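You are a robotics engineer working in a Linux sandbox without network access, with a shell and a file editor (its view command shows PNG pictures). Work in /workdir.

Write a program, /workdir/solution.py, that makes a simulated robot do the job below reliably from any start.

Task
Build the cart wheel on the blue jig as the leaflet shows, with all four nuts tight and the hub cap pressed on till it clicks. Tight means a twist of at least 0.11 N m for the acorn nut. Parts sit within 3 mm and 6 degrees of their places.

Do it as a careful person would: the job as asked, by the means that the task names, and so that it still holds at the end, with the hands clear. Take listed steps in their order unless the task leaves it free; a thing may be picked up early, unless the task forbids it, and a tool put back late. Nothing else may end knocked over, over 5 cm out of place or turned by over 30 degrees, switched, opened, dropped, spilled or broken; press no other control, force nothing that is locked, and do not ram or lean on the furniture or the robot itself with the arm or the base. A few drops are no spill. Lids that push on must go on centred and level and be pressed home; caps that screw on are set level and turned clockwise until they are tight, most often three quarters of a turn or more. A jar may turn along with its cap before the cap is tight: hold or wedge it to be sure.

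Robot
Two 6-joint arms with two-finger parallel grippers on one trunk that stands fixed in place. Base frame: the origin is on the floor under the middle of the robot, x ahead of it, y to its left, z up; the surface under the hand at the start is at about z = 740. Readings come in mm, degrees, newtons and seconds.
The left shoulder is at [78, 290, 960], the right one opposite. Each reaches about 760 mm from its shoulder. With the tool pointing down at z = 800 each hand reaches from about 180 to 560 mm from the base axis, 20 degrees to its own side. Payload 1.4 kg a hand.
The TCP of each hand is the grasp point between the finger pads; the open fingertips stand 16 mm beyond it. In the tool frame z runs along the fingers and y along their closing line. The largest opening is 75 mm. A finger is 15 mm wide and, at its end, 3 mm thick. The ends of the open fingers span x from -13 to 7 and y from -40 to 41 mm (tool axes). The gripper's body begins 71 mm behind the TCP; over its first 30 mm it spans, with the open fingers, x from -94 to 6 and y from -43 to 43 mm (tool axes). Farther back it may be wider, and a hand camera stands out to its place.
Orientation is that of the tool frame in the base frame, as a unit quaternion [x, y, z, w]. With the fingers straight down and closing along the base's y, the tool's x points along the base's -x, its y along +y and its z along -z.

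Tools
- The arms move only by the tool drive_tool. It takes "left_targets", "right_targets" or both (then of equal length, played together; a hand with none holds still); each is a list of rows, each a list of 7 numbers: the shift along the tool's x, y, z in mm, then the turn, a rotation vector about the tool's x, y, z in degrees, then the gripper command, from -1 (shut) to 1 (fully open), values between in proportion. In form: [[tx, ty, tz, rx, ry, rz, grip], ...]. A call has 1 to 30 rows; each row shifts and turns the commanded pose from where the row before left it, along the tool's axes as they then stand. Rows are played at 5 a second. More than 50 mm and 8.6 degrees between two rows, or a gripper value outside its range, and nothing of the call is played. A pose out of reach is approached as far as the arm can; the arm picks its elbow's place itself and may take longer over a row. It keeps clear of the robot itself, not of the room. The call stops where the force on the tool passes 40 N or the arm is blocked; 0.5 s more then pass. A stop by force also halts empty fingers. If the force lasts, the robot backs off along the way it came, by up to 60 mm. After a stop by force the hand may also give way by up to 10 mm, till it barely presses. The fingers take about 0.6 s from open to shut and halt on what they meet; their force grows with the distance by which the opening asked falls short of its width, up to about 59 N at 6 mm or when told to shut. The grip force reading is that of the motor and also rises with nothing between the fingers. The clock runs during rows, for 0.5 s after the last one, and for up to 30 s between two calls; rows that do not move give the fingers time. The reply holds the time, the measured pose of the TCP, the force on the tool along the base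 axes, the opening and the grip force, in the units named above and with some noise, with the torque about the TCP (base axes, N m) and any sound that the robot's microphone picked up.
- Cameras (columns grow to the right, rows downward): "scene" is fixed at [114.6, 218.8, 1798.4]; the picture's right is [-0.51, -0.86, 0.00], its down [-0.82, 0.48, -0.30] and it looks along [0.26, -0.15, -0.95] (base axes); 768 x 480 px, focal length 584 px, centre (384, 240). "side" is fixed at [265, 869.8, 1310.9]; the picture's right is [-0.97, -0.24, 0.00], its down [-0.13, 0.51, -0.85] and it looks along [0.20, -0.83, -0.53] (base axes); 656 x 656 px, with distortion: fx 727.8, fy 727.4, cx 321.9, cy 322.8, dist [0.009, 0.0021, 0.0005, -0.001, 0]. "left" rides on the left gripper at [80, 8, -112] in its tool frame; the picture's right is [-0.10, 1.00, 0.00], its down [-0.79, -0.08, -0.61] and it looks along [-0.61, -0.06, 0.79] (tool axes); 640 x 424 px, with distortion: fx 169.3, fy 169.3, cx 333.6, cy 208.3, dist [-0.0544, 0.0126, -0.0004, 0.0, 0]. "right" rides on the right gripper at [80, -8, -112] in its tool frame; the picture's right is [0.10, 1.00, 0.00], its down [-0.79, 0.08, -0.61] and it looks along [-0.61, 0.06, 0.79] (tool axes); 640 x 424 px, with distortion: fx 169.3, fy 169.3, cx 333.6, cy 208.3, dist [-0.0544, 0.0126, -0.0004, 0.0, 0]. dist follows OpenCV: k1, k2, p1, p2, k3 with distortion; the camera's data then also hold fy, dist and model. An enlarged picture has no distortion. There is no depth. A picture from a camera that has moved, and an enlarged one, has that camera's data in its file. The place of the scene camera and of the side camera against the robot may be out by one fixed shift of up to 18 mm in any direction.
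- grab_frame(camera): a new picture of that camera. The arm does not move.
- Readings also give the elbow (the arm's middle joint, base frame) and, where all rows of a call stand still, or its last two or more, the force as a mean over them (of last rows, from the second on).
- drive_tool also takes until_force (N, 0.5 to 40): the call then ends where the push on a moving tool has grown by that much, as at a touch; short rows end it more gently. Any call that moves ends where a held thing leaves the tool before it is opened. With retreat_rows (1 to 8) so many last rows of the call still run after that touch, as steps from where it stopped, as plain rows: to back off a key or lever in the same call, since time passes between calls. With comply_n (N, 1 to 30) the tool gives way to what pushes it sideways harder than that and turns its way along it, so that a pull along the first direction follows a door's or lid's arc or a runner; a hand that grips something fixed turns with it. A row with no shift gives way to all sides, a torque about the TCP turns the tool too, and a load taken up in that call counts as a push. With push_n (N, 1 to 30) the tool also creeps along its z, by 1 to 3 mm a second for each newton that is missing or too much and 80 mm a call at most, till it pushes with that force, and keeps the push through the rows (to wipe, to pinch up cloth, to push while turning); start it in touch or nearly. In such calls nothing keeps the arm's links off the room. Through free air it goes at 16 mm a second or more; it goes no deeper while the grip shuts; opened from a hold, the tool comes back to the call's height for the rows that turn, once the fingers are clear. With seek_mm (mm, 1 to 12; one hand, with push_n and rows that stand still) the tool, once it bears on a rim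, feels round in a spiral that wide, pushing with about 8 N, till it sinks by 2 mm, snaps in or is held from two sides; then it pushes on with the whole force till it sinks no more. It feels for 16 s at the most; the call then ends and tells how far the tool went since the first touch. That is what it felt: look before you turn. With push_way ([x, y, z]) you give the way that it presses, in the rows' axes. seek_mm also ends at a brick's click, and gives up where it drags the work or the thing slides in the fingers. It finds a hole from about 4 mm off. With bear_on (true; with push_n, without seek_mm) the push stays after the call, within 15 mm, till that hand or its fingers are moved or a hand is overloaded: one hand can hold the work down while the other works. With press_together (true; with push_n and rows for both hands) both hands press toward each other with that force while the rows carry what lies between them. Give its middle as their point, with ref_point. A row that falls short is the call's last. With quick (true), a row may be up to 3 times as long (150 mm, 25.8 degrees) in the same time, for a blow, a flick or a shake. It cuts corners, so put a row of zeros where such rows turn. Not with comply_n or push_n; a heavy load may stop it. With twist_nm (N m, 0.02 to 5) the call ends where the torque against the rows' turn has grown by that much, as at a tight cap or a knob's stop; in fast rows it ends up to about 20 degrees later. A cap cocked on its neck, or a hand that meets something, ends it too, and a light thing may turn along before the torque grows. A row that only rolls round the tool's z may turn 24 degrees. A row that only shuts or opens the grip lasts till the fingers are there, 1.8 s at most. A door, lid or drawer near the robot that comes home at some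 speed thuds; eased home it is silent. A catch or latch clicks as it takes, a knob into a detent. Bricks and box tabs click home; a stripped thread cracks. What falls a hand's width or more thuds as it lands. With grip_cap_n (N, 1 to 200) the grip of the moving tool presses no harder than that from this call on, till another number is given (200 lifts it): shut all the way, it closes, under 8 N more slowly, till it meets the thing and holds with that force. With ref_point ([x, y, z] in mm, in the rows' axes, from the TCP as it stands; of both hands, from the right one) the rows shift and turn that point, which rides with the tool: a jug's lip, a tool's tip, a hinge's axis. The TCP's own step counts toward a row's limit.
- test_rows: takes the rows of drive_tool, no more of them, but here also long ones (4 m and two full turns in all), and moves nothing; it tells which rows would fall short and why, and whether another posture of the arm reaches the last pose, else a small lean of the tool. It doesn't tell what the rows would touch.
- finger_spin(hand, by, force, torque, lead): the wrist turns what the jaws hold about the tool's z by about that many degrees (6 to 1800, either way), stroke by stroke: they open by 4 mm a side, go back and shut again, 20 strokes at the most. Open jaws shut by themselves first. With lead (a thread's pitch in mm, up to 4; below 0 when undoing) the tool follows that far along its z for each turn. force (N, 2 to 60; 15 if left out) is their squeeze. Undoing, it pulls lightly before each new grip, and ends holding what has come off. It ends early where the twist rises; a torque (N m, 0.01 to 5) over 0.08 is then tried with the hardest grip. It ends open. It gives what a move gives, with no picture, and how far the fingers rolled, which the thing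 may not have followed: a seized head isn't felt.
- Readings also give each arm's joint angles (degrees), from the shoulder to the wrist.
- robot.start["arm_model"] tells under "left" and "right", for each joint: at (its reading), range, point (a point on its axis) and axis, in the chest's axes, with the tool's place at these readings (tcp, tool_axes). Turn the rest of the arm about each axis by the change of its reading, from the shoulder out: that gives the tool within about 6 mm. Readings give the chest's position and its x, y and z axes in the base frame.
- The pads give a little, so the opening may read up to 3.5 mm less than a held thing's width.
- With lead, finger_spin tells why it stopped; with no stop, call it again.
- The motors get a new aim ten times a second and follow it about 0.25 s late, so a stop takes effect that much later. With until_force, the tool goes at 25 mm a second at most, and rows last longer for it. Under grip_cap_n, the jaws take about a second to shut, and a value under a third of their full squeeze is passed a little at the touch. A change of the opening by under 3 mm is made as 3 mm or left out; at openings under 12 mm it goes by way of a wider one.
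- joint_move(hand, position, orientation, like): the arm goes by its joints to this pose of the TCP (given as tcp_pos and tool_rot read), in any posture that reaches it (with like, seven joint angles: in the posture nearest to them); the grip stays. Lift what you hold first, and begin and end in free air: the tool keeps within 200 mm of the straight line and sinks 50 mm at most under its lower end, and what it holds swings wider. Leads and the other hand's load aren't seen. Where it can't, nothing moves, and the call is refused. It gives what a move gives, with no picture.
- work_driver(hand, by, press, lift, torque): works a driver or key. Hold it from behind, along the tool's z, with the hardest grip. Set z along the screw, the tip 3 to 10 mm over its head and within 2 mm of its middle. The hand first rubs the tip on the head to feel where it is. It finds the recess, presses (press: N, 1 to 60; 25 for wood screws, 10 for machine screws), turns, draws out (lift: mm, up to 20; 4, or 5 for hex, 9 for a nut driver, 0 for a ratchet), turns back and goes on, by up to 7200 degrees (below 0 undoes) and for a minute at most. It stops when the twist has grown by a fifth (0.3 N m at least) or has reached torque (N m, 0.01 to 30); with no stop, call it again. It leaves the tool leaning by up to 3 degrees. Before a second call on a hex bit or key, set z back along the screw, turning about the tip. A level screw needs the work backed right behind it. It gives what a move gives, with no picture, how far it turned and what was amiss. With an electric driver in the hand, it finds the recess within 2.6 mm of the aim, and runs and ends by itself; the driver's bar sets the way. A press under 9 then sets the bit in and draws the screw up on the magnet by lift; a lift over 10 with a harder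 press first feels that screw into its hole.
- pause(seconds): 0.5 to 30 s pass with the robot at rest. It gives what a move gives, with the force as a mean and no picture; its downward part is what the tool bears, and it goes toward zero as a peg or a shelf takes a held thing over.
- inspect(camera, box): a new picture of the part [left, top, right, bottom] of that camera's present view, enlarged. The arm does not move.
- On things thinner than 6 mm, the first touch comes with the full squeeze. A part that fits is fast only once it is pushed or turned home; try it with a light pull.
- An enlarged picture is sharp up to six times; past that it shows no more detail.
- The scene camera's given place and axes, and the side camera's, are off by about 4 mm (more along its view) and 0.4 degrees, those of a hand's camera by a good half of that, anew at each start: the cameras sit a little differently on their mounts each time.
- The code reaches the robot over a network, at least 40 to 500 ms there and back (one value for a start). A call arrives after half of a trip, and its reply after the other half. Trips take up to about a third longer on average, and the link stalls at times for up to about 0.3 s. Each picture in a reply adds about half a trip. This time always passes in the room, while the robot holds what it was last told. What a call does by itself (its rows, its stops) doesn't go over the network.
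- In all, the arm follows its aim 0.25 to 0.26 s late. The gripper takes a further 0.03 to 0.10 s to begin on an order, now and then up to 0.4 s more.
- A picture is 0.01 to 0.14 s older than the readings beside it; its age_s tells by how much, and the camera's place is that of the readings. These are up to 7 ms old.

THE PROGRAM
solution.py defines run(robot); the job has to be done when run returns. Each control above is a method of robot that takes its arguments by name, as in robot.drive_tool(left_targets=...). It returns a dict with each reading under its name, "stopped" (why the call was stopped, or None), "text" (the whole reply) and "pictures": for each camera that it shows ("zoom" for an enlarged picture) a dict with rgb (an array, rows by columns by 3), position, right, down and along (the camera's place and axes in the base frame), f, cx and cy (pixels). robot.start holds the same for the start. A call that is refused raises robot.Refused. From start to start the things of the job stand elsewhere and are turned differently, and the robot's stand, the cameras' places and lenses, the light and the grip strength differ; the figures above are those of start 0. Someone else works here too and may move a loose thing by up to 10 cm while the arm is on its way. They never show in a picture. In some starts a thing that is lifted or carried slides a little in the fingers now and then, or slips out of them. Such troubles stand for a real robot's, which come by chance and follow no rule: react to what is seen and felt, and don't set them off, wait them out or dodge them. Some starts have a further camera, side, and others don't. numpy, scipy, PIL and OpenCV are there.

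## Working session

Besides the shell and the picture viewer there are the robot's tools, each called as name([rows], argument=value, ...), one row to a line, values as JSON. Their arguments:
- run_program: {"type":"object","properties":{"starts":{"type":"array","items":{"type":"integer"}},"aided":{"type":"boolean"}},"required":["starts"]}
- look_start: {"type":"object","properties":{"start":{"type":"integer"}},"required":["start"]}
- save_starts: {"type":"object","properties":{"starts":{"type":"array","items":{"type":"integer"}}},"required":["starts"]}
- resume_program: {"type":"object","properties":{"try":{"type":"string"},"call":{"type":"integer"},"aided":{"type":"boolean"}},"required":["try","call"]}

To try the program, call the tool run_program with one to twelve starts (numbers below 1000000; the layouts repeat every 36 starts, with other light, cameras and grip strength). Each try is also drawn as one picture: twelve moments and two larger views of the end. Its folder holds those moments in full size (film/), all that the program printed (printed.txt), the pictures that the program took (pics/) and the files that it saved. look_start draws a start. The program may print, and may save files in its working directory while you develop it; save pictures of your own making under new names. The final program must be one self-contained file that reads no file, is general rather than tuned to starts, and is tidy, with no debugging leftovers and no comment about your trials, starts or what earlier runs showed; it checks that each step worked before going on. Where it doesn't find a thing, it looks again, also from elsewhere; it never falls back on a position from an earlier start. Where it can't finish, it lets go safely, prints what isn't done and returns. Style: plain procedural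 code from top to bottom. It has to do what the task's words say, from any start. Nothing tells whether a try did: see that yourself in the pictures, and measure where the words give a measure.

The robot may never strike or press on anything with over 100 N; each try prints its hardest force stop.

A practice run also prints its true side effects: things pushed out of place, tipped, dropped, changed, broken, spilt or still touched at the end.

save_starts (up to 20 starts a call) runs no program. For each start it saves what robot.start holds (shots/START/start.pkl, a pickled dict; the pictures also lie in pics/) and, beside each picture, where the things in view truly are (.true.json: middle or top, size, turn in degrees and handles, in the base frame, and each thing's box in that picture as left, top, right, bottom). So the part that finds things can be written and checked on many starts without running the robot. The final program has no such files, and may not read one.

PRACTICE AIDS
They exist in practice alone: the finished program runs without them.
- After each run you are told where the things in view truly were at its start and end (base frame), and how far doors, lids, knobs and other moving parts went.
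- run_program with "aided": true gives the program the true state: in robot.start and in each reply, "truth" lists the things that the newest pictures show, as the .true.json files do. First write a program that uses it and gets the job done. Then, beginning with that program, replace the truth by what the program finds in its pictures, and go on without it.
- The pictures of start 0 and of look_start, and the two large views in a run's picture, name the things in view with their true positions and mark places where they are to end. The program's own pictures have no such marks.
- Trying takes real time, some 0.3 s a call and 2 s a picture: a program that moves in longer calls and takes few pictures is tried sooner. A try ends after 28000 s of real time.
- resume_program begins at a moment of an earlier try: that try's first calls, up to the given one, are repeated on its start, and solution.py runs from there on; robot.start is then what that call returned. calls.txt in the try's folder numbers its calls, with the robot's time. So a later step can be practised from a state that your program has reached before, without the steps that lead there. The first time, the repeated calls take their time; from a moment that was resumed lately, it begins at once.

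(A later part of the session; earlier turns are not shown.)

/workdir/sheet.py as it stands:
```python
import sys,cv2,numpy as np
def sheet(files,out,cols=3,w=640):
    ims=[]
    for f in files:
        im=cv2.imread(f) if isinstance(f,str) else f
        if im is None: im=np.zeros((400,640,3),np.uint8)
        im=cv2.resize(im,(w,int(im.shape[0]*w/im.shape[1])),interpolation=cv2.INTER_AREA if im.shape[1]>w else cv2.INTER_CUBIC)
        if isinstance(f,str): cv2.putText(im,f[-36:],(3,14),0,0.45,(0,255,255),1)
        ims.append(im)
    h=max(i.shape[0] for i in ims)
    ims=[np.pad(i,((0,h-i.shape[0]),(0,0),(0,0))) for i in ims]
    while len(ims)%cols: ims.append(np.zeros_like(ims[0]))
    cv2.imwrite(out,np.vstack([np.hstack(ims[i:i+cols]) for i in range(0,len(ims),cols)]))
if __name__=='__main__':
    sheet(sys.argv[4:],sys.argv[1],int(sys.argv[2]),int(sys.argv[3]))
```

```bash
cd /workdir && cat src/p7_pick.py src/dbg.py dev/steps.py
```

```text
# ---------------------------------------------------------------- taking a part

# kind: width between the pads, distance of their middle from the axis, height of the fingers' lowest corner, squeeze
GRIPS = {
    'bolt': (8, 0, 8.5, 200),
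    'lower bearing': (28, 0, 4, 200),
    'spacer': (18.6, 0, 14, 200),
    'red rim half': (33, 0, 37, 200),
    'upper bearing': (33, 0, 6, 200),
    'tyre': (41.5, 83, 20, 200),
    'white rim half': (9.8, 58.6, 4.7, 200),
    'washer': (19, 0, 1.1, 200),
    'nut': (14.1, 0, 5, 200),
    'seal': (32, 0, 2.8, 20),
    'cap': (40.6, 0, 13, 30),
}
# The white half is pinched aslant, so that the outer finger bears on both its flange and the foot of its wall.
SLANTS = {'white rim half': 34}
WEIGHTS = {'tyre': 3.5, 'red rim half': 1.8, 'white rim half': 1.4}
YAWS = np.arange(-100, 101, 5)


def grasp_at(kind, place, yaw, tilt, side, above=0, spare=0):
    """The hand's pose at that height over its hold on a part, with the fingers open by spare more than its width."""
    _, aside, height, _ = GRIPS[kind]
    slant = SLANTS.get(kind, 0)
    corner = [1 if kind == 'washer' else -3, side * (aside + above * np.tan(slant * RAD)), height + above + spare / 2 * np.sin(slant * RAD)]
    return pose(rz(yaw) @ rx(-side * slant) @ pointing(0, tilt), place[:3, 3] + rz(yaw) @ corner) @ shift(*-CORNER)


def merit(hand, target, opening, things):
    """How well a hand pose suits: 0 at best, under -10 where it cannot be used."""
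    q = joints_for(hand, target)
    room = min((q - LOWEST).min(), (HIGHEST - q).min())
    if room < 1:
        return -99.0
    points = apply(target, hand_points(hand, opening))
    high = points[:, 2] > points[:, 2].min() + 22
    tips, body = clearance(points[~high], things), clearance(points[high], things)
    across = -(SIDE[hand] * (points[:, 1] - world['jig']['pose'][1, 3])).min()
    return (1.2 * min(room - 9, 0) + 0.1 * min(room - 25, 0) + 0.2 * min(q[2] - 55, 0)
            + 0.5 * min(tips - 5, 0) + 8 * min(tips - 0.5, 0) + min(body - 12, 0) + 0.15 * min(110 - across, 0)
            - 0.03 * abs(q[4] - 90) - 0.01 * abs(q[5]))


def covered(hand, target, thing, things):
    """The share of a thing that the others hide from the hand's camera."""
    points = apply(thing['pose'], np.vstack([corners(4, KINDS[thing['kind']][5], z) for z in (2, 12)]))
    eye, unseen = (target @ arms[hand]['mount'])[:3, 3], np.zeros(len(points), bool)
    for other in things:
        if norm(other['pose'][:3, 3] - points[0]) < 160:
            back = inv(other['pose'])
            unseen |= hidden(apply(back, points), apply(back, eye), other['shape'], 1)
    return unseen.mean()


def best_swing(merits):
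    """Worth, first yaw and last yaw of the best clockwise swing by a whole number of a nut's flats."""
    return max((merits[first:first + n + 1].min() + n / 4, YAWS[first + n], YAWS[first])
               for n in (12, 24) for first in range(len(YAWS) - n))


def choose_grasp(thing, seat, like=None):
    """The hand, and its yaw, tilt and side, that suit best both where the part lies and at its seat."""
    kind, place = thing['kind'], thing['pose']
    seat = shift(z=SEATS[kind][2]) @ seat
    width, aside = GRIPS[kind][:2]
    symmetry = KINDS[kind][6]
    around = [other for other in everything() if other is not thing]
    yaws = YAWS if kind != 'nut' else wrap(yaw_of(place) + 30, 60) + np.arange(-60, 61, 60)
    ways = list(itertools.product(SIDE, range(0 if kind in SLANTS else 12, 55, 6), (1, -1) if aside else (0,)))
    if like:
        yaws = yaws[abs(yaws - like[1]) <= max(15, abs(yaws - like[1]).min())]
        ways = [way for way in ways if way[0] == like[0] and abs(way[1] - like[2]) < 7 and way[2] == like[3]]
    best = (-np.inf,)
    for hand, tilt, side in ways:
        grasps = [grasp_at(kind, place, yaw, tilt, side, 0, 14) for yaw in yaws]
        here = np.array([merit(hand, grasp, width + 14, around) for grasp in grasps])
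        if here.max() + 6 * (kind == 'nut') < best[0]:
            continue
        here -= [8 * covered(hand, grasp, thing, around) if worth > -45 else 0 for grasp, worth in zip(grasps, here)]
        there = np.array([merit(hand, grasp_at(kind, seat, yaw, tilt, side, 0, 10), width + 10, assembly()) for yaw in YAWS])
        for yaw, score in zip(yaws, here):
            fitting = abs(wrap(YAWS - yaw_of(seat) - yaw + yaw_of(place), symmetry or 5)) < 2.6
            score += there[fitting].max() if kind != 'nut' else best_swing(there)[0]
            score -= 0.05 * tilt
            best = max(best, (score, hand, yaw, tilt, side))
    dbg('grasp', kind, best)  #D
    if best[0] < -45:
        raise Trouble(f'no hand can take the {kind}')
    return best[1:]


def assembly():
    """The jig and the parts on it that can still be seen."""
    inside = ('lower bearing', 'spacer') if any(thing['kind'] == 'upper bearing' for thing in world['built']) else ()
    return [world['jig'], *(thing for thing in world['built'] if thing['kind'] not in inside)]


def find_again(hand, thing, reach, rise, turn=None):
    """Measures a loose part against the hand. It is known to stand on the table, which corrects the hand's height."""
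    foot, face, _, outer, _ = KINDS[thing['kind']][2:]
    view = look(hand, apply(thing['pose'], (0, 0, (face - foot) * 0.6)), 2.4 * outer + 2 * reach + 22)
    trial = dict(thing)
    if not view or locate([view], trial, reach, [t for t in everything() if t is not thing], turn, rise) < 0.45:
        dbg('find_again failed', trial.get('match'))  #D
        return False
    x, y, z = trial['pose'][:3, 3]
    dbg('find_again', thing['kind'], trial['match'], trial['count'], untwist(inv(thing['pose']) @ trial['pose']))  #D
    arms[hand]['patch'] = shift(z=TABLE + foot - z) @ arms[hand]['patch']
    thing['pose'] = pose(rz(yaw_of(trial['pose'])), (x, y, TABLE + foot))
    return True


def play_in_hand(thing, size=1.0):
    """The ways in which a held part can lie otherwise than thought: along the pads, and turned about its axis."""
    kind, back = thing['kind'], thing['pose'][:3, :3].T
    loose = 1.5 if GRIPS[kind][1] else 0.15
    ways = block_diag(back * [1.5, loose, 1.5], back * [2 * loose, 3, 2 * loose])
    return size * np.c_[ways, [0, 0, 0, 0, 0, 4 if KINDS[kind][6] else 0]]


def measure_held(views, part, screens=()):
    """Measures a held part: where it was, and failing that farther round and turned between the pads."""
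    start, place = part['pose'], place_of(part, views)
    axes = (place @ inv(start))[:3, [0, 2]].T
    pivot = shift(*CORNER * [0, 0, 0.7])
    turns = [(0, tilt, 0) for tilt in (0, 4, -4, 8, -8, 14, -14, 22, -22)]
    if GRIPS[part['kind']][1]:
        spins = (0, 3, -3, 6, -6) if KINDS[part['kind']][6] else (0,)
        turns = list(itertools.product(np.arange(-6, 7, 2), (0, 3, -3), spins))
    best, match = start, 0.37
    for reach, turns in ((2.4, [(0, 0, 0)]), (9, turns)):
        shifts, trials = grid(*((way, reach, reach / (6 if reach < 3 else 13)) for way in axes)), []
        for roll, tilt, spin in turns:
            part['pose'] = pivot @ pose(rx(roll) @ ry(tilt)) @ inv(pivot) @ start @ pose(rz(spin))
            step_by, score = best_shift(views, [part], shifts, screens)
            trials.append((score - norm((roll, tilt, spin)) / 400, start @ inv(place) @ step_by @ place_of(part, views)))
        part['pose'] = max(trials, key=lambda trial: trial[0])[1]
        fit(views, [part], [(part, play_in_hand(part))], screens, reaches=(6, 4, 3, 2, 2))
        if part['match'] > match + 0.08:
            best, match = part['pose'], part['match']
        if match > 0.75:
            break
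    part.update(pose=best, match=match)
    return best is not start


def measure_built(views, part, screens):
    """Measures a part that has been set in, and rests anywhere on the way to its seat."""
    kind, start = part['kind'], part['pose']
    reach = SEATS[kind][1] / 2 + 2
    shifts = grid(((1, 0, 0), 0.8, 0.8), ((0, 1, 0), 0.8, 0.8), ((0, 0, 1), reach, 0.6)) + [0, 0, reach - 2]
    part['pose'] = part['seat'] @ pose(rz(yaw_of(start) - yaw_of(part['seat'])))
    part['pose'] = best_shift(views, [part], shifts, screens)[0] @ part['pose']
    fit(views, [part], [(part, [1, 1, 1.5, 2, 2, 4 if KINDS[kind][6] else 0])], screens, reaches=(6, 4, 3, 2, 2))
    if part['match'] < 0.4:
        part['pose'] = start
    return part['match'] > 0.4


def close_on(hand, kind, target):
    """Shuts the fingers. Where they stand aslant, the hand sinks meanwhile, so that the lower one stays low."""
    width, _, _, squeeze = GRIPS[kind]
    if kind in SLANTS:
        path = line_to(hand, hand_pose(hand), shift(z=-3) @ target, 2)
        follow(hand, path, np.linspace(arms[hand]['opening'], width + 4, len(path)), free=False)
    set_fingers(hand, 0, 5, grip_cap_n=squeeze)


def land_astride(hand, thing, way):
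    """Sets the fingertips down on what a flat part lies on, on both sides of its middle."""
    for _ in range(4):
        target = grasp_at(thing['kind'], thing['pose'], *way)
        corner = apply(target, CORNER)
        start = shift(*-3 * shoulder_way(hand, corner)[0]) @ target
        if miss_of(hand, start, CORNER)[2] > 1.5:
            move(hand, start, pace=3, free=False)
        settle(hand, start, CORNER, (0.8, 0.8, 1.2, 2, 2, 3))
        sink(hand, corner, 3.5 - miss_of(hand, target, CORNER)[2])
        if not find_again(hand, thing, 3, 3):
            return
        miss = miss_of(hand, grasp_at(thing['kind'], thing['pose'], *way), CORNER)[:3] @ rz(way[0])
        dbg('   landed', miss)  #D
        if abs(miss[0]) < 1.5 and abs(miss[1]) < 2 and miss[2] > -0.8:
            return


def holds(hand, kind):
    return -4.5 < arms[hand]['width'] - GRIPS[kind][0] < 3


def take(thing, seat):
    """Picks the part up and tells with which hand; None if it was not where it had been seen."""
    kind = thing['kind']
    width, _, height, squeeze = GRIPS[kind]
    hand, *way = choose_grasp(thing, seat)
    arm, top, spare = arms[hand], max(tube[5] for tube in thing['shape']['tubes']), 8 if kind == 'washer' else 16
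    travel(hand, grasp_at(kind, thing['pose'], *way, top - height + 35), min(width + 30, 75))
    if not find_again(hand, thing, 14, 16, 8 if KINDS[kind][5] > 50 else None):
        return None
    _, *way = choose_grasp(thing, seat, (hand, *way))
    for above, reach, allowed in ((top - height + 8, 5, 2.5), (4, 2.5, 1.2)):
        target = grasp_at(kind, thing['pose'], *way, above, spare)
        move(hand, target, pace=10, opening=width + spare)
        settle(hand, target, CORNER, (allowed, allowed, 2, 2, 2, 2), 3)
        if not find_again(hand, thing, reach, reach, 5):
            return None
    if kind == 'washer':
        land_astride(hand, thing, way)
    else:
        settle(hand, grasp_at(kind, thing['pose'], *way, 0, spare), CORNER, (1.2, 1.2, 0.7, 1.5, 1.5, 1.5))
    target = grasp_at(kind, thing['pose'], *way)
    dbg('at grasp', miss_of(hand, target, CORNER))  #D
    close_on(hand, kind, target)
    dbg('closed', arm['width'], miss_of(hand, target, CORNER), arm['force'])  #D
    if not holds(hand, kind):
        relax(hand, width + spare)
        move(hand, grasp_at(kind, thing['pose'], *way, top - height + 20), pace=8)
        return None
    world['loose'] = [other for other in world['loose'] if other is not thing]
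    held = inv(target if GRIPS[kind][1] else hand_pose(hand)) @ thing['pose']
    held[1, 3] = (inv(target) @ thing['pose'])[1, 3]
    thing.update(holder=hand, pose=held)
    arm['held'] = thing
    move(hand, shift(z=25) @ hand_pose(hand), pace=8)
    view = look(hand, place_of(thing)[:3, 3], 2.4 * KINDS[kind][5] + 30)
    before = thing['pose']  #D
    measure_held([view], thing)
    dbg('in hand', arm['width'], thing['match'], thing['count'], untwist(inv(before) @ thing['pose']), arm['force'])  #D
    return hand

# ---------------------------------------------------------------- DEV
import pickle, time, os, copy
np.set_printoptions(precision=2, suppress=True, linewidth=200)
DEV = dict(calls=0, pics=0, fits=0, t=0, log=open('log.txt', 'a', buffering=1), t0=time.time())
def dbg(*a):
    print(f"[{DEV['calls']}|{DEV['t']:.0f}s]", *[f'{x:.2f}' if isinstance(x, (float, np.floating)) else x for x in a], file=DEV['log'])
class Spy:
    def __init__(s, r): s.r = r; s.start = r.start
    def __getattr__(s, name):
        def call(**kw):
            out = getattr(s.r, name)(**kw); DEV['calls'] += 1; DEV['t'] = out.get('time', DEV['t'])
            if name in ('inspect', 'grab_frame'): DEV['pics'] += 1
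            else:
                DEV['reply'] = out
                for l in out['text'].split('\n'):
                    if not l.startswith(('time', 'left_', 'right_', 'chest', 'left joints', 'right joints')): dbg('   >>', l[:300])
            if 'truth' in out: DEV['truth'] = out['truth']
            return out
        return call
_picture_of, _fit = picture_of, fit
def picture_of(hand, box):
    v = _picture_of(hand, box); v['n'] = DEV['pics']; v['call'] = DEV['calls']; return v
def lite(x):
    if isinstance(x, dict) and 'rgb' in x: return {k: copy.deepcopy(v) for k, v in x.items() if k not in ('rgb', 'slopes', 'fingers')}
    return {k: copy.deepcopy(v) for k, v in x.items() if k != 'shape'}
def keep(tag, views, things=(), **more):
    with open('views.pkl', 'ab') as f:
        pickle.dump(dict(tag=tag, views=[lite(v) for v in views if v], things=[lite(t) for t in things], mounts={h: arms[h]['mount'] for h in arms}, **more), f)
def fit(views, things, free, screens=(), **kw):
    allt = [*things, *screens]; items = [*views, *allt]
    pre = [lite(x) for x in items]
    _fit(views, things, free, screens, **kw)
    DEV['fits'] += 1
    keep('fit', views, allt, n=len(things), pre=pre, free=[([x is i for x in items].index(True), s) for i, s in free], kw=kw, call=DEV['calls'], id=DEV['fits'])
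def checkpoint(name):
    w = {k: v for k, v in world.items() if k != 'robot'}
    pickle.dump((w, arms, DEV['calls']), open(f'state_{name}.pkl', 'wb')); dbg('CHECKPOINT', name, f"real {time.time()-DEV['t0']:.0f} cpu {time.process_time():.0f}")
def restore(robot, path):
    w, a, DEV['calls'] = pickle.load(open(path, 'rb')); world.update(w, robot=robot, heard=[]); arms.update(a)
    for t in [world['jig'], *world['loose'], *world['built'], *[x['held'] for x in arms.values() if x['held']]]: t['shape'] = SHAPES[t['kind']]
    for t in world['built']:
        if 'seat' in t and t['kind']!='nut': t['seat']=pose(t['seat'][:3,:3],(*t['seat'][:2,3],world['jig']['pose'][2,3]+SEATS[t['kind']][0])); count_in(t)
STEPS=[*[('bolt',s) for s in STUDS],('lower bearing',),('spacer',),('red rim half',),('upper bearing',),('tyre',),('white rim half',),*[('washer',s) for s in STUDS],*[('nut',s) for s in STUDS],('seal',),('cap',)]
def run(robot):
    if FROM: restore(Spy(robot),f'/workdir/runs/{FROM}.pkl')
    else:
        wake(Spy(robot)); get_ready(); checkpoint('cal')
        survey(); dbg('missing',missing(),[(t['kind'][:3],*t['pose'][:2,3].round()) for t in world['loose']]); checkpoint('0')
    for t in world['loose']: t['pose'][2,3]=TABLE+KINDS[t['kind']][2]
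    try:
        for i in range(len(world['built']),UPTO):
            dbg('STEP',i,STEPS[i]);build_in(*STEPS[i]);checkpoint(str(i+1))
    except Trouble as e:
        dbg('TROUBLE',e); checkpoint('trouble')
        for h in SIDE: world['robot'].grab_frame(camera=h)
```

```bash
cd /workdir && cat src/p8_place.py
```

```text
# ---------------------------------------------------------------- setting a part in

# kind: height of its seat on the jig, height over the seat at which it meets its guide, and to which it is led
SEATS = {
    'bolt': (35.9, 4.6, 0),
    'lower bearing': (12.8, 59.5, 0),
    'spacer': (24.8, 47.5, 0),
    'red rim half': (10.7, 17, 0),
    'upper bearing': (54, 18.3, 7),
    'tyre': (14, 28.5, 13),
    'white rim half': (44.3, 21.7, 11),
    'washer': (47.3, 10.5, 1),
    'nut': (50.3, 7.8, 7),
    'seal': (66, 6.3, 0),
    'cap': (48.1, 25.9, 11.9),
}

PITCH = 1.25
TIGHT = 0.35    # N m as read, of which the joints' friction takes up to half

# kind: radius and height at which the fingertips press on it, and their opening
PRESSES = {
    'upper bearing': (0, 12, 17),
    'tyre': (83, 41, 0),
    'white rim half': (65, 14.6, 0),
    'seal': (0, 7.8, 17),
    'cap': (0, 30.7, 8),
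}


def adopt(view):
    """Takes the view's measured pose for that of its hand."""
    arm = arms[view['hand']]
    if min(norm(arm['q'] - q) for q, _, _ in arm['sightings']) > 10:
        record(view)
    arm['patch'] = view['pose'] @ inv(model_pose(view['hand'], arm['q'], arm['play']))


def watch(hand):
    """Sets the hand's camera to look at the jig from the side."""
    spot = world['jig']['pose'][:3, 3] + [-10, 200 * SIDE[hand], 128]
    target = within_reach(hand, spot, heading(hand, spot), 25)
    if norm(untwist(inv(target) @ hand_pose(hand))) > 20:
        travel(hand, target, 0)


def sight(part, reach=3):
    """Both cameras measure their hands and the part, held or not, against what is built."""
    fixed, size = [thing for thing in assembly() if thing is not part], KINDS[part['kind']][5]
    span = 2.2 * size + 110 if size > 50 else 150 if any(thing['kind'] == 'red rim half' for thing in fixed) else 115
    views = [view for view in (look(hand, apply(place_of(part), (0, 0, -3)), span) for hand in SIDE) if view]
    for view in views:
        align(view, fixed, place_of(part)[:3, 3], reach, [part])
    playing = [(thing, [0.3, 0.3, 0, 0, 0, 0.3]) for thing in fixed if thing['kind'] == 'white rim half']
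    fit(views, fixed, [(view, [2, 2, 2, 0.5, 0.5, 0.5]) for view in views] + playing, [part])
    before = part['pose']  #D
    was = [hand_pose(v['hand']) for v in views]  #D
    for view in views:
        adopt(view)
    found = (measure_held if part['holder'] else measure_built)(views, part, fixed)
    dbg('sight', DEV['fits'], [(t['kind'][:3], round(t['match'], 2), t['count']) for t in (*fixed, part) if t['count'] > 100 or t is part], untwist(inv(before) @ part['pose']), *[untwist(inv(w) @ v['pose'])[:3] for w, v in zip(was, views)])  #D
    return found


def facing(part, seat, yaw):
    """The seat, turned so that the hand holds the part on it with that yaw."""
    return seat @ pose(rz(yaw - yaw_of(over(part, seat, 0))))


def swing_of(nut, seat):
    """The hand's first and last yaw in a stroke that turns the nut."""
    others = [thing for thing in assembly() if thing is not nut]
    return best_swing(np.array([merit(nut['holder'], over(nut, facing(nut, seat, yaw), 0), 26, others) for yaw in YAWS]))[1:]


def turned_seat(part, seat):
    """The seat, turned to that one of its equal positions which suits the holding hand best."""
    kind, hand = part['kind'], part['holder']
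    if kind == 'nut':
        return facing(part, seat, swing_of(part, seat)[0])
    seats = [seat @ pose(rz(yaw)) for yaw in range(0, 360, KINDS[kind][6] or 5)]
    return max(seats, key=lambda turned: merit(hand, over(part, turned, SEATS[kind][2]), GRIPS[kind][0] + 10, assembly())
               - 3 * out_of_sight(hand, over(part, turned, SEATS[kind][1]), apply(seat, (0, 0, SEATS[kind][1]))))


def out_of_sight(hand, target, point):
    """Whether the hub hides the point from the hand's camera."""
    hub = shape(tubes=[(0, 20, 0, 68)])
    point, eye = apply(inv(world['jig']['pose']), [point, (target @ arms[hand]['mount'])[:3, 3]])
    return hidden(point[None], eye, hub, 0)[0]


def over(part, seat, height):
    """The hand's pose that holds the part at that height over the seat."""
    return shift(z=height) @ seat @ inv(part['pose'])


def offset(part, seat):
    """Shift and turn of the part from its seat, in the world's axes."""
    place = place_of(part)
    return np.r_[place[:3, 3] - seat[:3, 3], untwist(place @ inv(seat))[3:]]


def line_up(part, seat, entry):
    """Corrects the hand until the part would meet its guide, if the shoulder alone lowered it."""
    kind = part['kind']
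    lean = 1.2 if KINDS[kind][5] > 50 else 2.5
    keyed = KINDS[kind][6] > 0 and kind != 'nut'
    allowed = np.array([0.7, 0.7, 1.5, lean, lean, 4 if not keyed else 2.2 if kind == 'bolt' else 0.8])
    for nudges in (3, 3, 2, 0):
        sight(part, 3)
        for count in range(nudges + 1):
            miss = offset(part, seat if keyed else seat @ pose(rz(yaw_of(place_of(part)) - yaw_of(seat))))
            gap = miss[2] - entry
            miss[:3] = *(miss[:3] + shoulder_way(part['holder'], place_of(part)[:3, 3])[0] * gap)[:2], gap - np.clip(gap, 2, 6)
            good = norm(miss / allowed) < 1.5
            if good or count == nudges:
                break
            nudge(part['holder'], -miss, part['pose'][:3, 3], allowed)
        dbg('   line', count, gap, miss)  #D
        if good and count == 0:
            return


def wiggle(part, seat, height, push, shake, turns=2):
    """Presses the part towards that height over its seat, with a small circling force to free it."""
    hand, point = part['holder'], place_of(part)[:3, 3]
    arm, miss, step = arms[hand], offset(part, seat), np.zeros(6)
    wish = -np.r_[1.3 * miss[:2], np.clip(miss[2] - height, 0, 10), miss[3:]]
    rows = jacobian(hand, arm['q'], point)
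    if push > 2 or turns == 1:
        step = np.linalg.solve(rows, wish * [0.3, 0.3, 1, 0.5, 0.5, 0])
    else:
        step[[1, 3, 4]] = np.linalg.solve(rows[:3, [1, 3, 4]], wish[:3])
    arm['side'] = np.eye(6)[1] + np.clip(step, -1, 1) * [0, 0, 1, 0, 0, 0]
    middle = arm['q'] + step + trail(hand, arm['side'])
    send(hand, [middle + bend(hand, point, rz(60 * k) @ [shake * share, 0, -push])
                for k, share in enumerate([0, 0.7, *[1] * (6 * turns - 3), 0.7, 0.4, 0])])


def enter(part, seat):
    """Brings the part onto its guide, with another try wherever it comes to rest beside it."""
    entry = SEATS[part['kind']][1]
    depth, slack = (-0.5, 1.3) if part['kind'] == 'nut' else (2.5, 3)
    for _ in range(8):
        move(part['holder'], over(part, seat, entry + 5), pace=6, free=offset(part, seat)[2] > entry + 3)
        line_up(part, seat, entry)
        sink(part['holder'], place_of(part)[:3, 3], offset(part, seat)[2] - entry + 3.5 + depth / 2)
        for shake in (1, 2, 0):
            sight(part)
            miss = offset(part, seat)
            dbg('   enter', miss, arms[part['holder']]['force'])  #D
            if miss[2] < entry - depth and norm(miss[:2]) < slack:
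                return
            if shake == 0 or norm(miss[:2]) > 2.6:
                break
            wiggle(part, seat, entry - 5, 2, shake)
    raise Trouble(f"the {part['kind']} does not go into its place")


def lead_down(part, seat):
    """Leads the part down its guide as far as the fingers have room, pressing harder while it sticks."""
    height, push = SEATS[part['kind']][2], 1
    while push < 34:
        before = offset(part, seat)[2]
        if before < height + 0.8:
            sight(part)
            before = offset(part, seat)[2]
            if before < height + 0.8:
                return
        wiggle(part, seat, height - 2, push, 1, 1)
        dbg('   lead', push, offset(part, seat), arms[part['holder']]['force'])  #D
        if before - offset(part, seat)[2] < 4:
            push += 3
    sight(part)
    dbg('   led', offset(part, seat), arms[part['holder']]['force'])  #D


def let_go(part, seat):
    """Opens the fingers, draws the hand up and looks where the part has come to rest."""
    hand = part['holder']
    away = unit((hand_pose(hand)[:3, 3] - seat[:3, 3]) * [1, 1, 0]) * np.tan(SLANTS.get(part['kind'], 0) * RAD)
    relax(hand, GRIPS[part['kind']][0] + 12)
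    part.update(holder=None, pose=seat, seat=seat)
    arms[hand]['held'] = None
    world['built'].append(part)
    move(hand, shift(*35 * away[:2], 35) @ hand_pose(hand), pace=8)
    sight(part)
    dbg('RESTS', part['kind'], offset(part, seat), part['match'])  #D


def press(hand, part, spot, opening, force):
    """Presses on a spot of the part with the fingertips."""
    goal = pose(at=spot)
    target = max((pose(pointing(yaw, tilt), spot) @ shift(*-CORNER) for yaw in YAWS for tilt in range(12, 50, 6)),
                 key=lambda p: merit(hand, shift(z=3) @ p, opening, assembly()) + 3 * abs(p[2, 2]))
    tip = {'holder': hand, 'pose': inv(target) @ goal}
    move(hand, over(tip, goal, max(offset(tip, goal)[2], 20)), over(tip, goal, 8), pace=10, opening=opening)
    sight(part)
    settle(hand, over(tip, goal, 4), CORNER, (0.9, 0.9, 2, 3, 3, 5))
    sink(hand, spot, offset(tip, goal)[2] + 2)
    for push in np.linspace(0, force, 5)[1:]:
        wiggle(tip, goal, -3, push, 1, 1)
        dbg('   press', push, offset(tip, goal), arms[hand]['force'])  #D
        if part['kind'] == 'cap' and clicked():
            break
    relax(hand)
    move(hand, shift(z=30) @ hand_pose(hand), pace=8)
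    sight(part)
    dbg('PRESSED', part['kind'], offset(part, part['seat']), part['match'])  #D


def clicked():
    return any('snap' in sound or 'click' in sound for sound in world['heard'])


def seated(part):
    miss = offset(part, part['seat'])
    return part['match'] > 0.4 and norm(miss[:2]) < 2.5 and miss[2] < 1 and norm(miss[3:5]) < 4


def count_in(part):
    """A part that has been seen on its seat serves as a landmark from then on, unless it is covered."""
    kind, seat = part['kind'], part['seat']
    slack = offset(part, seat)[:2] * (kind in ('tyre', 'white rim half', 'washer'))
    part['pose'] = shift(*slack) @ seat @ pose(rz(yaw_of(part['pose']) - yaw_of(seat)))
    part['shape'] = BUILT_SHAPES.get(kind, part['shape'])


def press_home(hand, part):
    """Presses a part that has stopped short of its seat, on its highest side if it is wide."""
    radius, top, opening = PRESSES[part['kind']]
    for force in (20, 28, 32, 32):
        if seated(part) and (part['kind'] != 'cap' or clicked()):
            return
        spots = apply(part['pose'], corners(12, 2 * radius, top))
        press(hand, part, spots[spots[:, 2].argmax()], opening, force)


def swing(hand, hold, first, last, step, push=0, **options):
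    """Turns the hand about a stud from one yaw to another; hold gives its pose for a yaw."""
    path = [joints_for(hand, hold(first + (last - first) * share)) for share in eased(int(abs(last - first) / step) + 2)]
    pressing = [bend(hand, apply(hold(first), CORNER), [0, 0, -push], q) for q in path]
    return follow(hand, path, extra=pressing, free=False, **options)


def start_nut(nut, seat):
    """Turns the nut onto its bolt until it holds against a light pull. Returns the seat, turned with it."""
    hand, entry = nut['holder'], SEATS['nut'][1]
    first, last = swing_of(nut, seat)
    for _ in range(6):
        enter(nut, seat)
        swing(hand, lambda yaw: over(nut, facing(nut, seat, yaw), entry - 1.5), first, last, 4, 2.5)
        relax(hand)
        move(hand, shift(z=8) @ hand_pose(hand), pace=3, free=False)
        sight(nut)
        miss = offset(nut, seat)
        dbg('   pulled', first, last, miss)  #D
        if miss[2] < entry + 0.8 and norm(miss[:2]) < 2:
            return facing(nut, seat, yaw_of(hand_pose(hand)))
    raise Trouble('a nut does not catch its thread')


def torque_on(hand, seat):
    """The torque with which the hand turns something clockwise about the seat, its joints' friction included."""
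    arm = arms[hand]
    return (arm['moment'] + np.cross(hand_pose(hand)[:3, 3] - seat[:3, 3], arm['force']) / 1000)[2]


def stroke(hand, hold, seat, start, end, step):
    """Grips the nut and turns it in steps. Tells whether it resisted: by its torque, or by prising the jaws apart."""
    set_fingers(hand, 0, 3)
    width = arms[hand]['width']
    yaws = np.linspace(start, end, int((start - end) / step + 0.7) + 1)
    for first, last in zip(yaws, yaws[1:]) if holds(hand, 'nut') else ():
        swing(hand, hold, first, last, 6 if step > 30 else 4)
        dbg('   stroke', first, yaw_of(hand_pose(hand)), arms[hand]['width'], arms[hand]['moment'][2], torque_on(hand, seat), miss_of(hand, hold(last), CORNER)[:3])  #D
        if torque_on(hand, seat) > TIGHT or arms[hand]['width'] > width + 0.8:
            return True
    return False


def tighten(nut):
    """Turns the nut down stroke by stroke, until it is seated and has resisted in two strokes running."""
    seat, others = nut['seat'], [thing for thing in assembly() if thing is not nut]
    plans = []
    for hand, tilt in itertools.product(SIDE, range(18, 55, 6)):
        worth, *ends = best_swing(np.array([merit(hand, grasp_at('nut', seat, yaw, tilt, 0, 2), 23, others) for yaw in YAWS]))
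        plans.append((worth - 0.05 * tilt, hand, tilt, *ends))
    _, hand, tilt, first, last = max(plans)
    dbg('plan', max(plans))  #D
    height, flat = offset(nut, seat)[2], yaw_of(nut['pose']) + 30

    def hold(yaw):
        return grasp_at('nut', seat, yaw, tilt, 0, max(height, 0) + 1)
    watch(OTHER[hand])
    travel(hand, shift(z=30) @ hold(last), 23)
    sight(nut, 6)
    move(hand, hold(last), pace=8)
    unseen, resisted = 360, False
    for _ in range(3000 // (first - last) + 4):
        start = first + 5 - (first + 5 - flat) % 60
        start += 60 * (start < last + 15)
        swing(hand, hold, yaw_of(hand_pose(hand)), start, 6)
        if (unseen > 300 or resisted) and sight(nut):
            height, unseen = (height + offset(nut, seat)[2]) / 2, 0
            dbg('   nut', height, offset(nut, seat), nut['match'])  #D
        settle(hand, hold(start), CORNER, (2.5, 2.5, 2, 3, 3, 6), 2)
        step = 7 if resisted else 20 if height < 0.9 else 120
        was, resisted = resisted, stroke(hand, hold, seat, start, last, step)
        flat = yaw_of(hand_pose(hand))
        relax(hand, 23)
        unseen, height = unseen + start - flat, height - (start - flat) * PITCH / 360
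        nut['pose'] = seat @ pose(rz(flat - 30 - yaw_of(seat)), (0, 0, max(height, 0)))
        if was and resisted and height < 1:
            move(hand, shift(z=35) @ hand_pose(hand), pace=8)
            return
    raise Trouble('a nut does not get tight')


def fetch(kind, seat):
    """Takes a part of that kind and holds it over its seat, the other hand watching."""
    for _ in range(4):
        parts = [thing for thing in world['loose'] if thing['kind'] == kind]
        if not parts:
            survey(wanted=kind)
            continue
        part = min(parts, key=lambda thing: thing['pose'][0, 3])
        if take(part, seat):
            watch(OTHER[part['holder']])
            seat = turned_seat(part, seat)
            travel(part['holder'], over(part, seat, max(SEATS[kind][1] + 18, PIN_TOP + 12 - SEATS[kind][0])))
            sight(part, 8)
            return part, seat
        world['loose'] = [thing for thing in world['loose'] if thing is not part]
        survey(part['pose'][:3, 3], kind)
    raise Trouble(f'the {kind} could not be taken')


def seat_for(kind, stud=(0, 0)):
    return world['jig']['pose'] @ pose(rz(30 if kind == 'bolt' else 0), (*stud, SEATS[kind][0]))


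def build_in(kind, stud=(0, 0)):
    part, seat = fetch(kind, seat_for(kind, stud))
    hand, world['heard'] = part['holder'], []
    if kind == 'nut':
        seat = start_nut(part, seat)
    else:
        enter(part, seat)
        lead_down(part, seat)
    let_go(part, seat)
    if kind == 'nut':
        tighten(part)
    if kind in PRESSES:
        press_home(hand, part)
    count_in(part)
```

```bash
cd /workdir && ls runs | tail -30; cat runs/039_start*/log.txt | grep '>>' | sed 's/^\[[^]]*\] *>> //; s/[-0-9.]\+/N/g' | sort | uniq -c | sort -rn | head -30; python dev/stats.py 039 5 11 12 9 2>&1 | head -80
```

```text
022_start8
023_start8
024_start8
025_start8
026_start8
027_start8
028_start8
029_start8
030_start8
031_start8
032_start8
033_start8
034_start8
035_start8
036_start8
037_start8
038_start8
039_start0
039_start1
039_start10
039_start11
039_start12
039_start2
039_start3
039_start4
039_start5
039_start6
039_start7
039_start9
040_start2
    225 stops so far: N, the hardest at N N
     58 left hand out of reach, approached as far as the arm can: row N (row N: joint N at its end (N is at the shoulder); short by N mm and N degrees)
     37 right hand out of reach, approached as far as the arm can: row N (row N: joint N, N at its end (N is at the shoulder); short by N mm and N degrees)
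     31 right hand out of reach, approached as far as the arm can: row N (row N: the arm can't take that pose from this posture; short by N mm and N degrees)
     29 right hand out of reach, approached as far as the arm can: row N (row N: the arm would meet the robot's body; short by N mm and N degrees)
     25 stops so far: N
     22 right hand out of reach, approached as far as the arm can: row N (row N: joint N at its end (N is at the shoulder); short by N mm and N degrees)
     18 right hand out of reach, approached as far as the arm can: row N (row N: the arm would meet the other arm; short by N mm and N degrees)
      9 left hand out of reach, approached as far as the arm can: row N (row N: the arm would meet the other arm; short by N mm and N degrees)
      2 stopped in row N (right hand): the held thing left the tool; the commanded pose is now the measured one
      2 stopped in row N (right hand): the arm was blocked (arm near the robot's body); the commanded pose is now the measured one
      2 right hand out of reach, approached as far as the arm can: row N (row N: the arm is stretched; short by N mm and N degrees)
      2 left hand out of reach, approached as far as the arm can: row N (row N: the arm would meet the robot's body; short by N mm and N degrees)
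      1 the right forearm leant on something, up to N N
      1 stopped in row N (right hand): the force on the tool passed its limit at N N (the readings are from after the stop); the commanded pose is now the measured one
      1 stopped in row N (left hand): the held thing left the tool; the commanded pose is now the measured one
      1 left hand out of reach, approached as far as the arm can: row N (row N: the arm can't take that pose from this posture; short by N mm and N degrees)
      1 heard: thud
== bolt 32 find 0.49/0.89/0.98 hand 0.71/0.92/1.00 rest 0.45/0.82/0.91 z -0.05/0.01/2.30 time 52/74 enter 2/2 push 0/16 press 0/0 lost ['0:179', '10:256', '7:176']
      10:254 rest 0.45 [ 0.9 -0.9 2.3 0.9 -0.4 -0. ]
== lower bearing 8 find 0.51/0.65/0.74 hand 0.60/0.69/0.77 rest 0.39/0.61/0.66 z -0.91/0.13/1.20 time 74/82 enter 2/2 push 13/16 press 0/0 lost []
      0:261 hand 0.73 [ 1.5 0.8 2.8 0. -0.2 0. ]
      0:295 rest 0.39 [ 0. 0. 0. 0. 0. -0.]
      1:292 rest 0.63 [-0. -0.7 1.2 1.6 0.1 0. ]
      3:290 hand 0.71 [ 2.2 1.5 1.7 0.4 -0.7 0. ]
      3:324 rest 0.42 [ 0.3 -0.5 1.1 0.3 1.9 -0. ]
      4:294 hand 0.6 [-1.2 -0.4 -4. -0.6 1.2 -0. ]
      4:339 rest 0.66 [-0.6 -0.4 1.2 0.4 0.3 -0. ]
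      6:318 hand 0.77 [ 3.5 1.3 3.8 0.1 -0.7 0. ]
== spacer 7 find 0.75/0.92/0.97 hand 0.66/0.83/0.94 rest 0.76/0.80/0.87 z -0.18/-0.09/0.56 time 57/72 enter 1/2 push 1/1 press 0/0 lost []
== red rim half 5 find 0.87/0.94/0.98 hand 0.84/0.93/0.97 rest 0.93/0.94/0.95 z 0.08/0.18/0.56 time 61/80 enter 2/4 push 1/7 press 0/0 lost []
== upper bearing 5 find 0.92/0.95/0.97 hand 0.88/0.94/0.96 rest 0.91/0.93/0.97 z 4.62/5.60/7.39 time 89/96 enter 2/2 push 13/16 press 1/2 lost []
== tyre 5 find 0.92/0.97/0.99 hand 0.96/0.96/0.98 rest 0.89/0.95/0.96 z -0.18/0.01/0.15 time 51/63 enter 2/2 push 1/1 press 0/0 lost []
      0:470 hand 0.96 [ 4.9 2.3 -0.7 1. -2.6 0. ]
      1:449 hand 0.98 [ 4.6 1.8 -0.1 0.4 -0.2 -0. ]
      3:481 hand 0.96 [ 2.9 2.3 -1.8 0.8 0.7 -0. ]
      6:500 hand 0.97 [ 3.4 1.8 0.4 1. 0.1 -0. ]
      7:467 hand 0.96 [ 4.7 0.9 2.4 -1.6 -0.5 0. ]
== white rim half 5 find 0.91/0.94/0.97 hand 0.90/0.95/0.97 rest 0.93/0.95/0.95 z -0.39/-0.32/-0.23 time 53/64 enter 1/2 push 1/1 press 0/0 lost []
      0:507 hand 0.97 [-0.2 -3.6 -5.3 0.8 3.3 -2.1]
      1:499 hand 0.9 [ 0.1 2.1 -4.7 -2.5 2.4 4.8]
      3:532 hand 0.95 [ 6.4 -6. -3.6 -1.6 1.2 -9.7]
      6:545 hand 0.96 [ 0.8 -1.7 -4.2 -0.9 2.8 -2.6]
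      7:501 hand 0.94 [-0.3 3.9 -3.8 -0.7 2.1 4.3]
== washer 20 find 0.70/0.91/0.97 hand 0.60/0.92/0.99 rest 0.59/0.90/1.00 z -0.56/-0.14/0.21 time 50/83 enter 1/2 push 1/1 press 0/0 lost []
      6:622 hand 0.6 [ 3.3 -0.5 0.4 -0.2 -1. 0. ]
```

```bash
cd /workdir && for s in 0 1 2 3 4 5 6 7 9 10 11 12; do echo "== $s: $(grep -c 'out of reach' runs/039_start$s/log.txt)"; done; for s in 0 1 2 3 4 6 7 9 10 12; do grep 'out of reach' runs/039_start$s/log.txt | cut -c1-220 | head -4; done; cat dev/stats.py; cat dev/pics.py dev/fits.py dev/off.py
```

```text
== 0: 0
== 1: 0
== 2: 0
== 3: 0
== 4: 0
== 5: 143
== 6: 0
== 7: 0
== 9: 0
== 10: 0
== 11: 66
== 12: 0
# stats.py PREFIX : per kind statistics of a batch of runs
import re,glob,sys,collections,numpy as np
np.set_printoptions(precision=1,suppress=True,linewidth=200)
D=collections.defaultdict(lambda:collections.defaultdict(list))
num=lambda s:[float(x) for x in re.findall(r'-?\d+\.?\d*',s)]
for f in sorted(glob.glob(f'runs/{sys.argv[1]}*/log.txt')):
    s=f.split('start')[1].split('/')[0]
    if s in sys.argv[2:]: continue
    kind=None;n=collections.Counter()
    for l in open(f,errors='ignore'):
        m=re.match(r'\[(\d+)\|(\d+)s\] *(.*)',l)
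        if not m: continue
        c,t,x=int(m[1]),int(m[2]),m[3]
        if x.startswith('STEP'): kind=x.split("'")[1];t0=t;n=collections.Counter();step=x.split()[1];push=0
        if not kind: continue
        d=D[kind];tag=f'{s}:{c}'
        if x.startswith('enter'): n['enter']+=1
        if x.startswith('lead'): push=num(x)[0]
        if x.startswith('find_again failed'): d['lost'].append(tag)
        elif x.startswith('find_again'): d['find'].append(num(x)[0])
        if x.startswith('in hand'): v=num(x);d['hand'].append(v[1]);d['odd']+=[f'{tag} hand {v[1]} {np.array(v[3:9])}']*int(v[1]<.5 or np.linalg.norm(v[3:6])>3 or np.linalg.norm(v[6:8])>4)
        if x.startswith('RESTS'): v=num(x);d['rest'].append(v[-1]);d['z'].append(v[2]);d['odd']+=[f'{tag} rest {v[-1]} {np.array(v[:6])}']*int(kind in('bolt','lower bearing','spacer','red rim half','washer') and (v[-1]<.5 or abs(v[2])>1 or np.hypot(*v[:2])>2))
        if x.startswith('PRESSED'): n['press']+=1
        if x.startswith('CHECKPOINT') and 'trouble' not in x: d['time'].append(t-t0);d['enter'].append(n['enter']);d['press'].append(n['press']);d['push'].append(push)
for k,d in D.items():
    print('==',k,len(d['time']),*[f"{a} {min(d[a]):.2f}/{np.median(d[a]):.2f}/{max(d[a]):.2f}" for a in('find','hand','rest','z') if d[a]],*[f"{a} {np.median(d[a]):.0f}/{max(d[a]):.0f}" for a in('time','enter','push','press') if d[a]],'lost',d['lost'])
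    for o in d['odd']: print('     ',re.sub(' +',' ',o))
# pics.py run call call ... : the pictures taken at (or first after) those calls
exec(open('dev/off.py').read())
run='runs/'+sys.argv[1];R=records(run,'fit');ims=[]
for c in map(int,sys.argv[2:]):
    rs=[r for r in R if r['call']>=c];r=[x for x in rs if x['call']==rs[0]['call']][-1]
    V,T=revive(r)
    for v in V: ims.append(draw(v,[] if os.environ.get('RAW') else T[:r['n']],V,T[r['n']:],gamma=float(os.environ.get('G',1)))[::-1,::-1].copy());cv2.putText(ims[-1],f"{r['call']} {v['hand']}",(3,16),0,.55,(0,255,255),1)
sheet(ims,'v/a.png',int(os.environ.get('C',3)),int(os.environ.get('W',480)))
# fits.py run id id ... : draws the views of those fits (negative = from the end)
exec(open('dev/off.py').read())
R=records(sys.argv[1],'fit');ims=[];k=float(os.environ.get('K',1))
for a in sys.argv[2:]:
    pre=a.endswith('p');i=int(a.rstrip('p'));r=R[i] if i<0 else [r for r in R if r['id']==i][0]
    V,T=revive(r,pre)
    for v in V: ims.append(draw(v,[] if os.environ.get('RAW') else T[:r['n']],V,T[r['n']:],k=k,gamma=float(os.environ.get('G',1)))[::-1,::-1].copy());cv2.putText(ims[-1],f"{r['id']} {v['hand']}",(3,16),0,.55,(0,255,255),1)
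sheet(ims,'v/a.png',int(os.environ.get('C',2)),int(os.environ.get('W',640)))
# offline helpers
import sys,glob,pickle,copy,time,os
os.chdir('/workdir');sys.path.insert(0,'/workdir')
for _f in sorted(glob.glob('src/p[0-9]*.py')): exec(compile(open(_f).read(),_f,'exec'))
for _f in glob.glob('v/[ab].png'): os.remove(_f)
np.set_printoptions(precision=2,suppress=True,linewidth=200)
from sheet import sheet
def dbg(*a): print(*[f'{x:.2f}' if isinstance(x,(float,np.floating)) else x for x in a])
def keep(*a,**k): pass
import functools
@functools.lru_cache(None)
def records(run,tag=None):
    run=run if run.startswith('runs') else 'runs/'+run;out=[]
    with open(run+'/views.pkl','rb') as f:
        while True:
            try: r=pickle.load(f)
            except (EOFError,pickle.UnpicklingError): break
            r['run']=run
            if tag in (None,r['tag']): out.append(r)
    return out
def revive(r,pre=False):
    for h in SIDE: arms.setdefault(h,{})['mount']=r['mounts'][h]
    nv=len(r['views']);V,T=(r['pre'][:nv],r['pre'][nv:]) if pre else (r['views'],r['things'])
    fs=sorted(glob.glob(r['run']+'/pics/*_zoom.png'),key=lambda f:int(f.split('/')[-1].split('_')[0]))
    if len(fs)>max(v['n'] for x in records(r['run']) for v in x['views']) and not os.path.exists(r['run']+'/state_cal.pkl'): fs=fs[1:]
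    V=[dict({'mount':r['mounts'][v['hand']],**copy.deepcopy(v)},rgb=cv2.imread(fs[v['n']-1])[...,::-1].copy(),slopes={}) for v in V]
    T=[dict(copy.deepcopy(t),shape=(BUILT_SHAPES if t['kind'] in BUILT_SHAPES and 'seat' in t and abs(t['pose'][2,3]-t['seat'][2,3])<.3 else SHAPES)[t['kind']] if t['kind'] in SHAPES else finger_shape(V[0]['width'])) for t in T]
    return V,T
def draw(v,things=(),views=None,screens=(),k=1,crop=None,gamma=1,text=''):
    im=(255*(v['rgb'][...,::-1]/255.)**gamma).astype('u1');im=cv2.resize(im,None,fx=k,fy=k,interpolation=cv2.INTER_CUBIC);views=views or [v];box=None
    for t in things:
        sc=[*things,*screens]+([fingers_of(u) for u in views] if t['kind']!='fingers' else [])
        p,s,n=visible_edges(v,t,views,sc)
        if not len(p): continue
        d,w=nearest_edges(v,s,n,2)
        for u,g in zip(s,(abs(d)<1.3)&(w>.5)): cv2.circle(im,tuple(int(x) for x in (u+.5)*k*8-4),8,(0,255,0) if g else (255,0,255),-1,cv2.LINE_AA,3)
        if t is crop: box=s
    if box is not None:
        lo,hi=box.min(0)*k,box.max(0)*k;m=(lo+hi)/2;r=int((hi-lo).max()*.7+10);im=cv2.getRectSubPix(im,(2*r,2*r),(float(m[0]),float(m[1])))
        im=cv2.resize(im,(400,400),interpolation=cv2.INTER_AREA if r>200 else cv2.INTER_CUBIC)
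    cv2.putText(im,f"{v['call']} {text}",(3,16),0,.55,(0,255,255),1);return im
```

```bash
cd /workdir; W=200 ./lg 039_start2 | tail -22; W=200 ./lg 039_start4 | tail -16;  W=200 ./lg 039_start10 | tail -16; cat runs/040_start2/log.txt | cut -c1-200 | tail -12
```

```text
[346|522s] line 0 4.64 [0.49 -0.68 0. -0.33 -0.34 -0.]
[349|525s] sight 293 [('jig', 0.9, 438), ('low', 0.53, 129), ('spa', 0.77, 128)] [0.04 -0.03 -0.04 -0.01 0.05 -0.] [0.26 -0.06 0.16] [-0.07 -0.01 0.17]
[349|525s] enter [-0.78 0.06 42.15 0.3 0.62 0.11] [-3.4 1.1 -0.2]
[350|529s] lead 1 [-1.59 0.55 27.03 0.27 0.55 0.08] [2.4 -1.7 1.5]
[351|532s] lead 1 [-1.32 0.37 14.74 0.12 0.29 0.1] [0.1 0.1 0.6]
[352|534s] lead 1 [-1.14 0.21 1.17 -0.07 0.03 0.18] [0.7 -1.1 1.7]
[353|537s] lead 1 [-1.22 0.2 -0.34 -0.05 0.04 0.17] [1.9 -1.9 5.5]
[355|537s] sight 295 [('jig', 0.88, 477), ('bol', 0.56, 113), ('spa', 0.87, 83)] [0.15 0.21 -0.29 -0.02 0.07 -0.] [-0.68 0.28 -0.09] [0.07 0.03 -0.16]
[359|542s] sight 297 [('jig', 0.86, 516), ('bol', 0.63, 102), ('low', 0.53, 103), ('spa', 0.86, 139)] [-0.52 -0.08 -0.09 -0.18 0.04 0.] [0.49 0.13 -0.19] [0.07 -0.04 0.09]
[359|542s] RESTS spacer [-0.4 0.34 -0.09 -0.09 0.16 0.] 0.86
[359|542s] CHECKPOINT 6 real 843 cpu 51
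[359|542s] STEP 6 ('red rim half',)
[359|542s] grasp red rim half ((-1.7110311084431915), 'right', (20), 24, 0)
[361|548s] find_again red rim half 0.95 235 [1.58 0.68 -1.48 -0.32 -0.08 -0.21]
[361|548s] grasp red rim half ((-1.7067436399514853), 'right', (15), 24, 0)
[363|551s] find_again red rim half 0.94 228 [0. 1.63 0.43 -0.22 -0.16 0.12]
[365|554s] find_again red rim half 0.93 218 [0.14 0.39 -0.26 -0.19 -0.22 -0.01]
[368|558s] at grasp [-0.66 -0.11 0.27 -0.05 0.06 -0.07]
[369|560s] closed 32.70 [-0.59 -0.22 0.29 -0.07 0.04 -0.07] [-2.7 -2.1 1.6]
[370|562s] >> stopped in row 6 (right hand): the held thing left the tool; the commanded pose is now the measured one
[370|562s] TROUBLE slipped
[370|562s] CHECKPOINT trouble real 870 cpu 54
[375|497s] lead 1 [-1.26 0.57 -0.82 -0.14 0.21 2.76] [0.1 0.8 5.7]
[377|497s] sight 350 [('jig', 0.88, 481), ('bol', 0.8, 112), ('spa', 0.67, 72)] [0.14 0.08 -0.3 -0. 0.06 -0.] [-0.94 -0.15 -0.53] [0.05 0.06 -0.25]
[381|502s] sight 352 [('jig', 0.85, 512), ('bol', 0.77, 102), ('low', 0.5, 102), ('spa', 0.78, 141)] [-0.5 -0.21 -0.18 -0.04 -0.17 -0.] [-0.05 0.15 0.51] [0.04 0.08 -0.08]
[381|502s] RESTS spacer [-0.49 0.22 -0.18 -0.15 -0.08 -0.] 0.78
[381|502s] CHECKPOINT 6 real 864 cpu 58
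[381|502s] STEP 6 ('red rim half',)
[381|502s] grasp red rim half ((-1.6411697187819572), 'right', (20), 24, 0)
[383|506s] find_again red rim half 0.95 232 [-0.47 1.31 -2.4 -0.48 0.17 0.01]
[383|506s] grasp red rim half ((-1.6375976565664634), 'right', (20), 24, 0)
[385|509s] find_again red rim half 0.92 225 [0.3 0.58 0.25 -0.37 0. -0.07]
[387|511s] find_again red rim half 0.89 216 [-0.16 0.56 -0.08 -0.34 -0.05 0.07]
[393|518s] at grasp [0.64 -0.03 -0.84 0.23 -0.23 -0.02]
[394|519s] closed 33.00 [0.71 -0.06 -0.91 0.22 -0.23 -0.03] [-0.9 -0.2 0.2]
[395|521s] >> stopped in row 6 (right hand): the held thing left the tool; the commanded pose is now the measured one
[395|521s] TROUBLE slipped
[395|521s] CHECKPOINT trouble real 890 cpu 60
[377|607s] sight 470 [('jig', 0.87, 513), ('bol', 0.71, 114), ('low', 0.61, 145)] [0.36 -0.15 -0.64 0.34 -1.07 -0.] [3.02 -0.84 2.98] [-0.06 -0.06 0.08]
[377|607s] RESTS lower bearing [-0.01 -0.39 -0.64 -0.88 -0.69 -0.] 0.61
[377|607s] CHECKPOINT 5 real 990 cpu 69
[377|607s] STEP 5 ('spacer',)
[377|607s] grasp spacer ((-3.755976767800286), 'left', (20), 18, 0)
[379|616s] find_again spacer 0.94 124 [-0.05 -2.66 -2.02 1.03 0.4 -0.]
[379|616s] grasp spacer ((-3.7468738140340347), 'left', (20), 18, 0)
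[382|620s] find_again spacer 0.95 139 [1.56 0.43 1.03 1.25 0.22 -0.]
[386|625s] find_again spacer 0.96 152 [0.52 -0.5 0.11 1.15 0.12 -0.]
[391|632s] at grasp [-0.34 -0.31 0.69 -0.67 0.1 -0.42]
[392|634s] closed 17.60 [-0.54 -0.32 0.64 -0.7 0.14 -0.41] [-2.6 -1.2 -0.2]
[394|636s] in hand 17.60 0.94 109 [0.25 0.1 0.47 0.55 -0.54 -0.01] [0.7 0.4 -3.6]
[395|640s] >> heard: thud
[395|640s] >> stopped in row 7 (left hand): the held thing left the tool; the commanded pose is now the measured one
[395|640s] TROUBLE slipped
[395|640s] CHECKPOINT trouble real 1027 cpu 71
right_wrist_force: [-0.4, 0.4, -0.6]
right_moment: [0.02, 0.01, 0.04]
right_grip_width: 75.0
right_grasp_force: 0.0
right_joint angles: [-24.9, 10.3, 0.0, 99.2, 53.2, 90.1, -3.5]
right_elbow: [121.2, -328.1, 1220.0]
chest position: [-0.2, 0.1, 960.0]
chest axes: [[1.0, 0.0, 0.0], [0.0, 1.0, 0.0], [0.0, 0.0, 1.0]]
[5|94s] joint_move [-0.09  0.05  0.01 -0.07  0.09 -0.1 ]
[6|98s] then [ 0.5   1.13 -0.98  0.6   0.78  0.64]
[7|103s] then [-0.51  0.86  0.86 -0.94 -0.81 -0.42]
[8|107s] then [ 0.48  1.4  -1.35  0.64  0.94  0.7 ]
```

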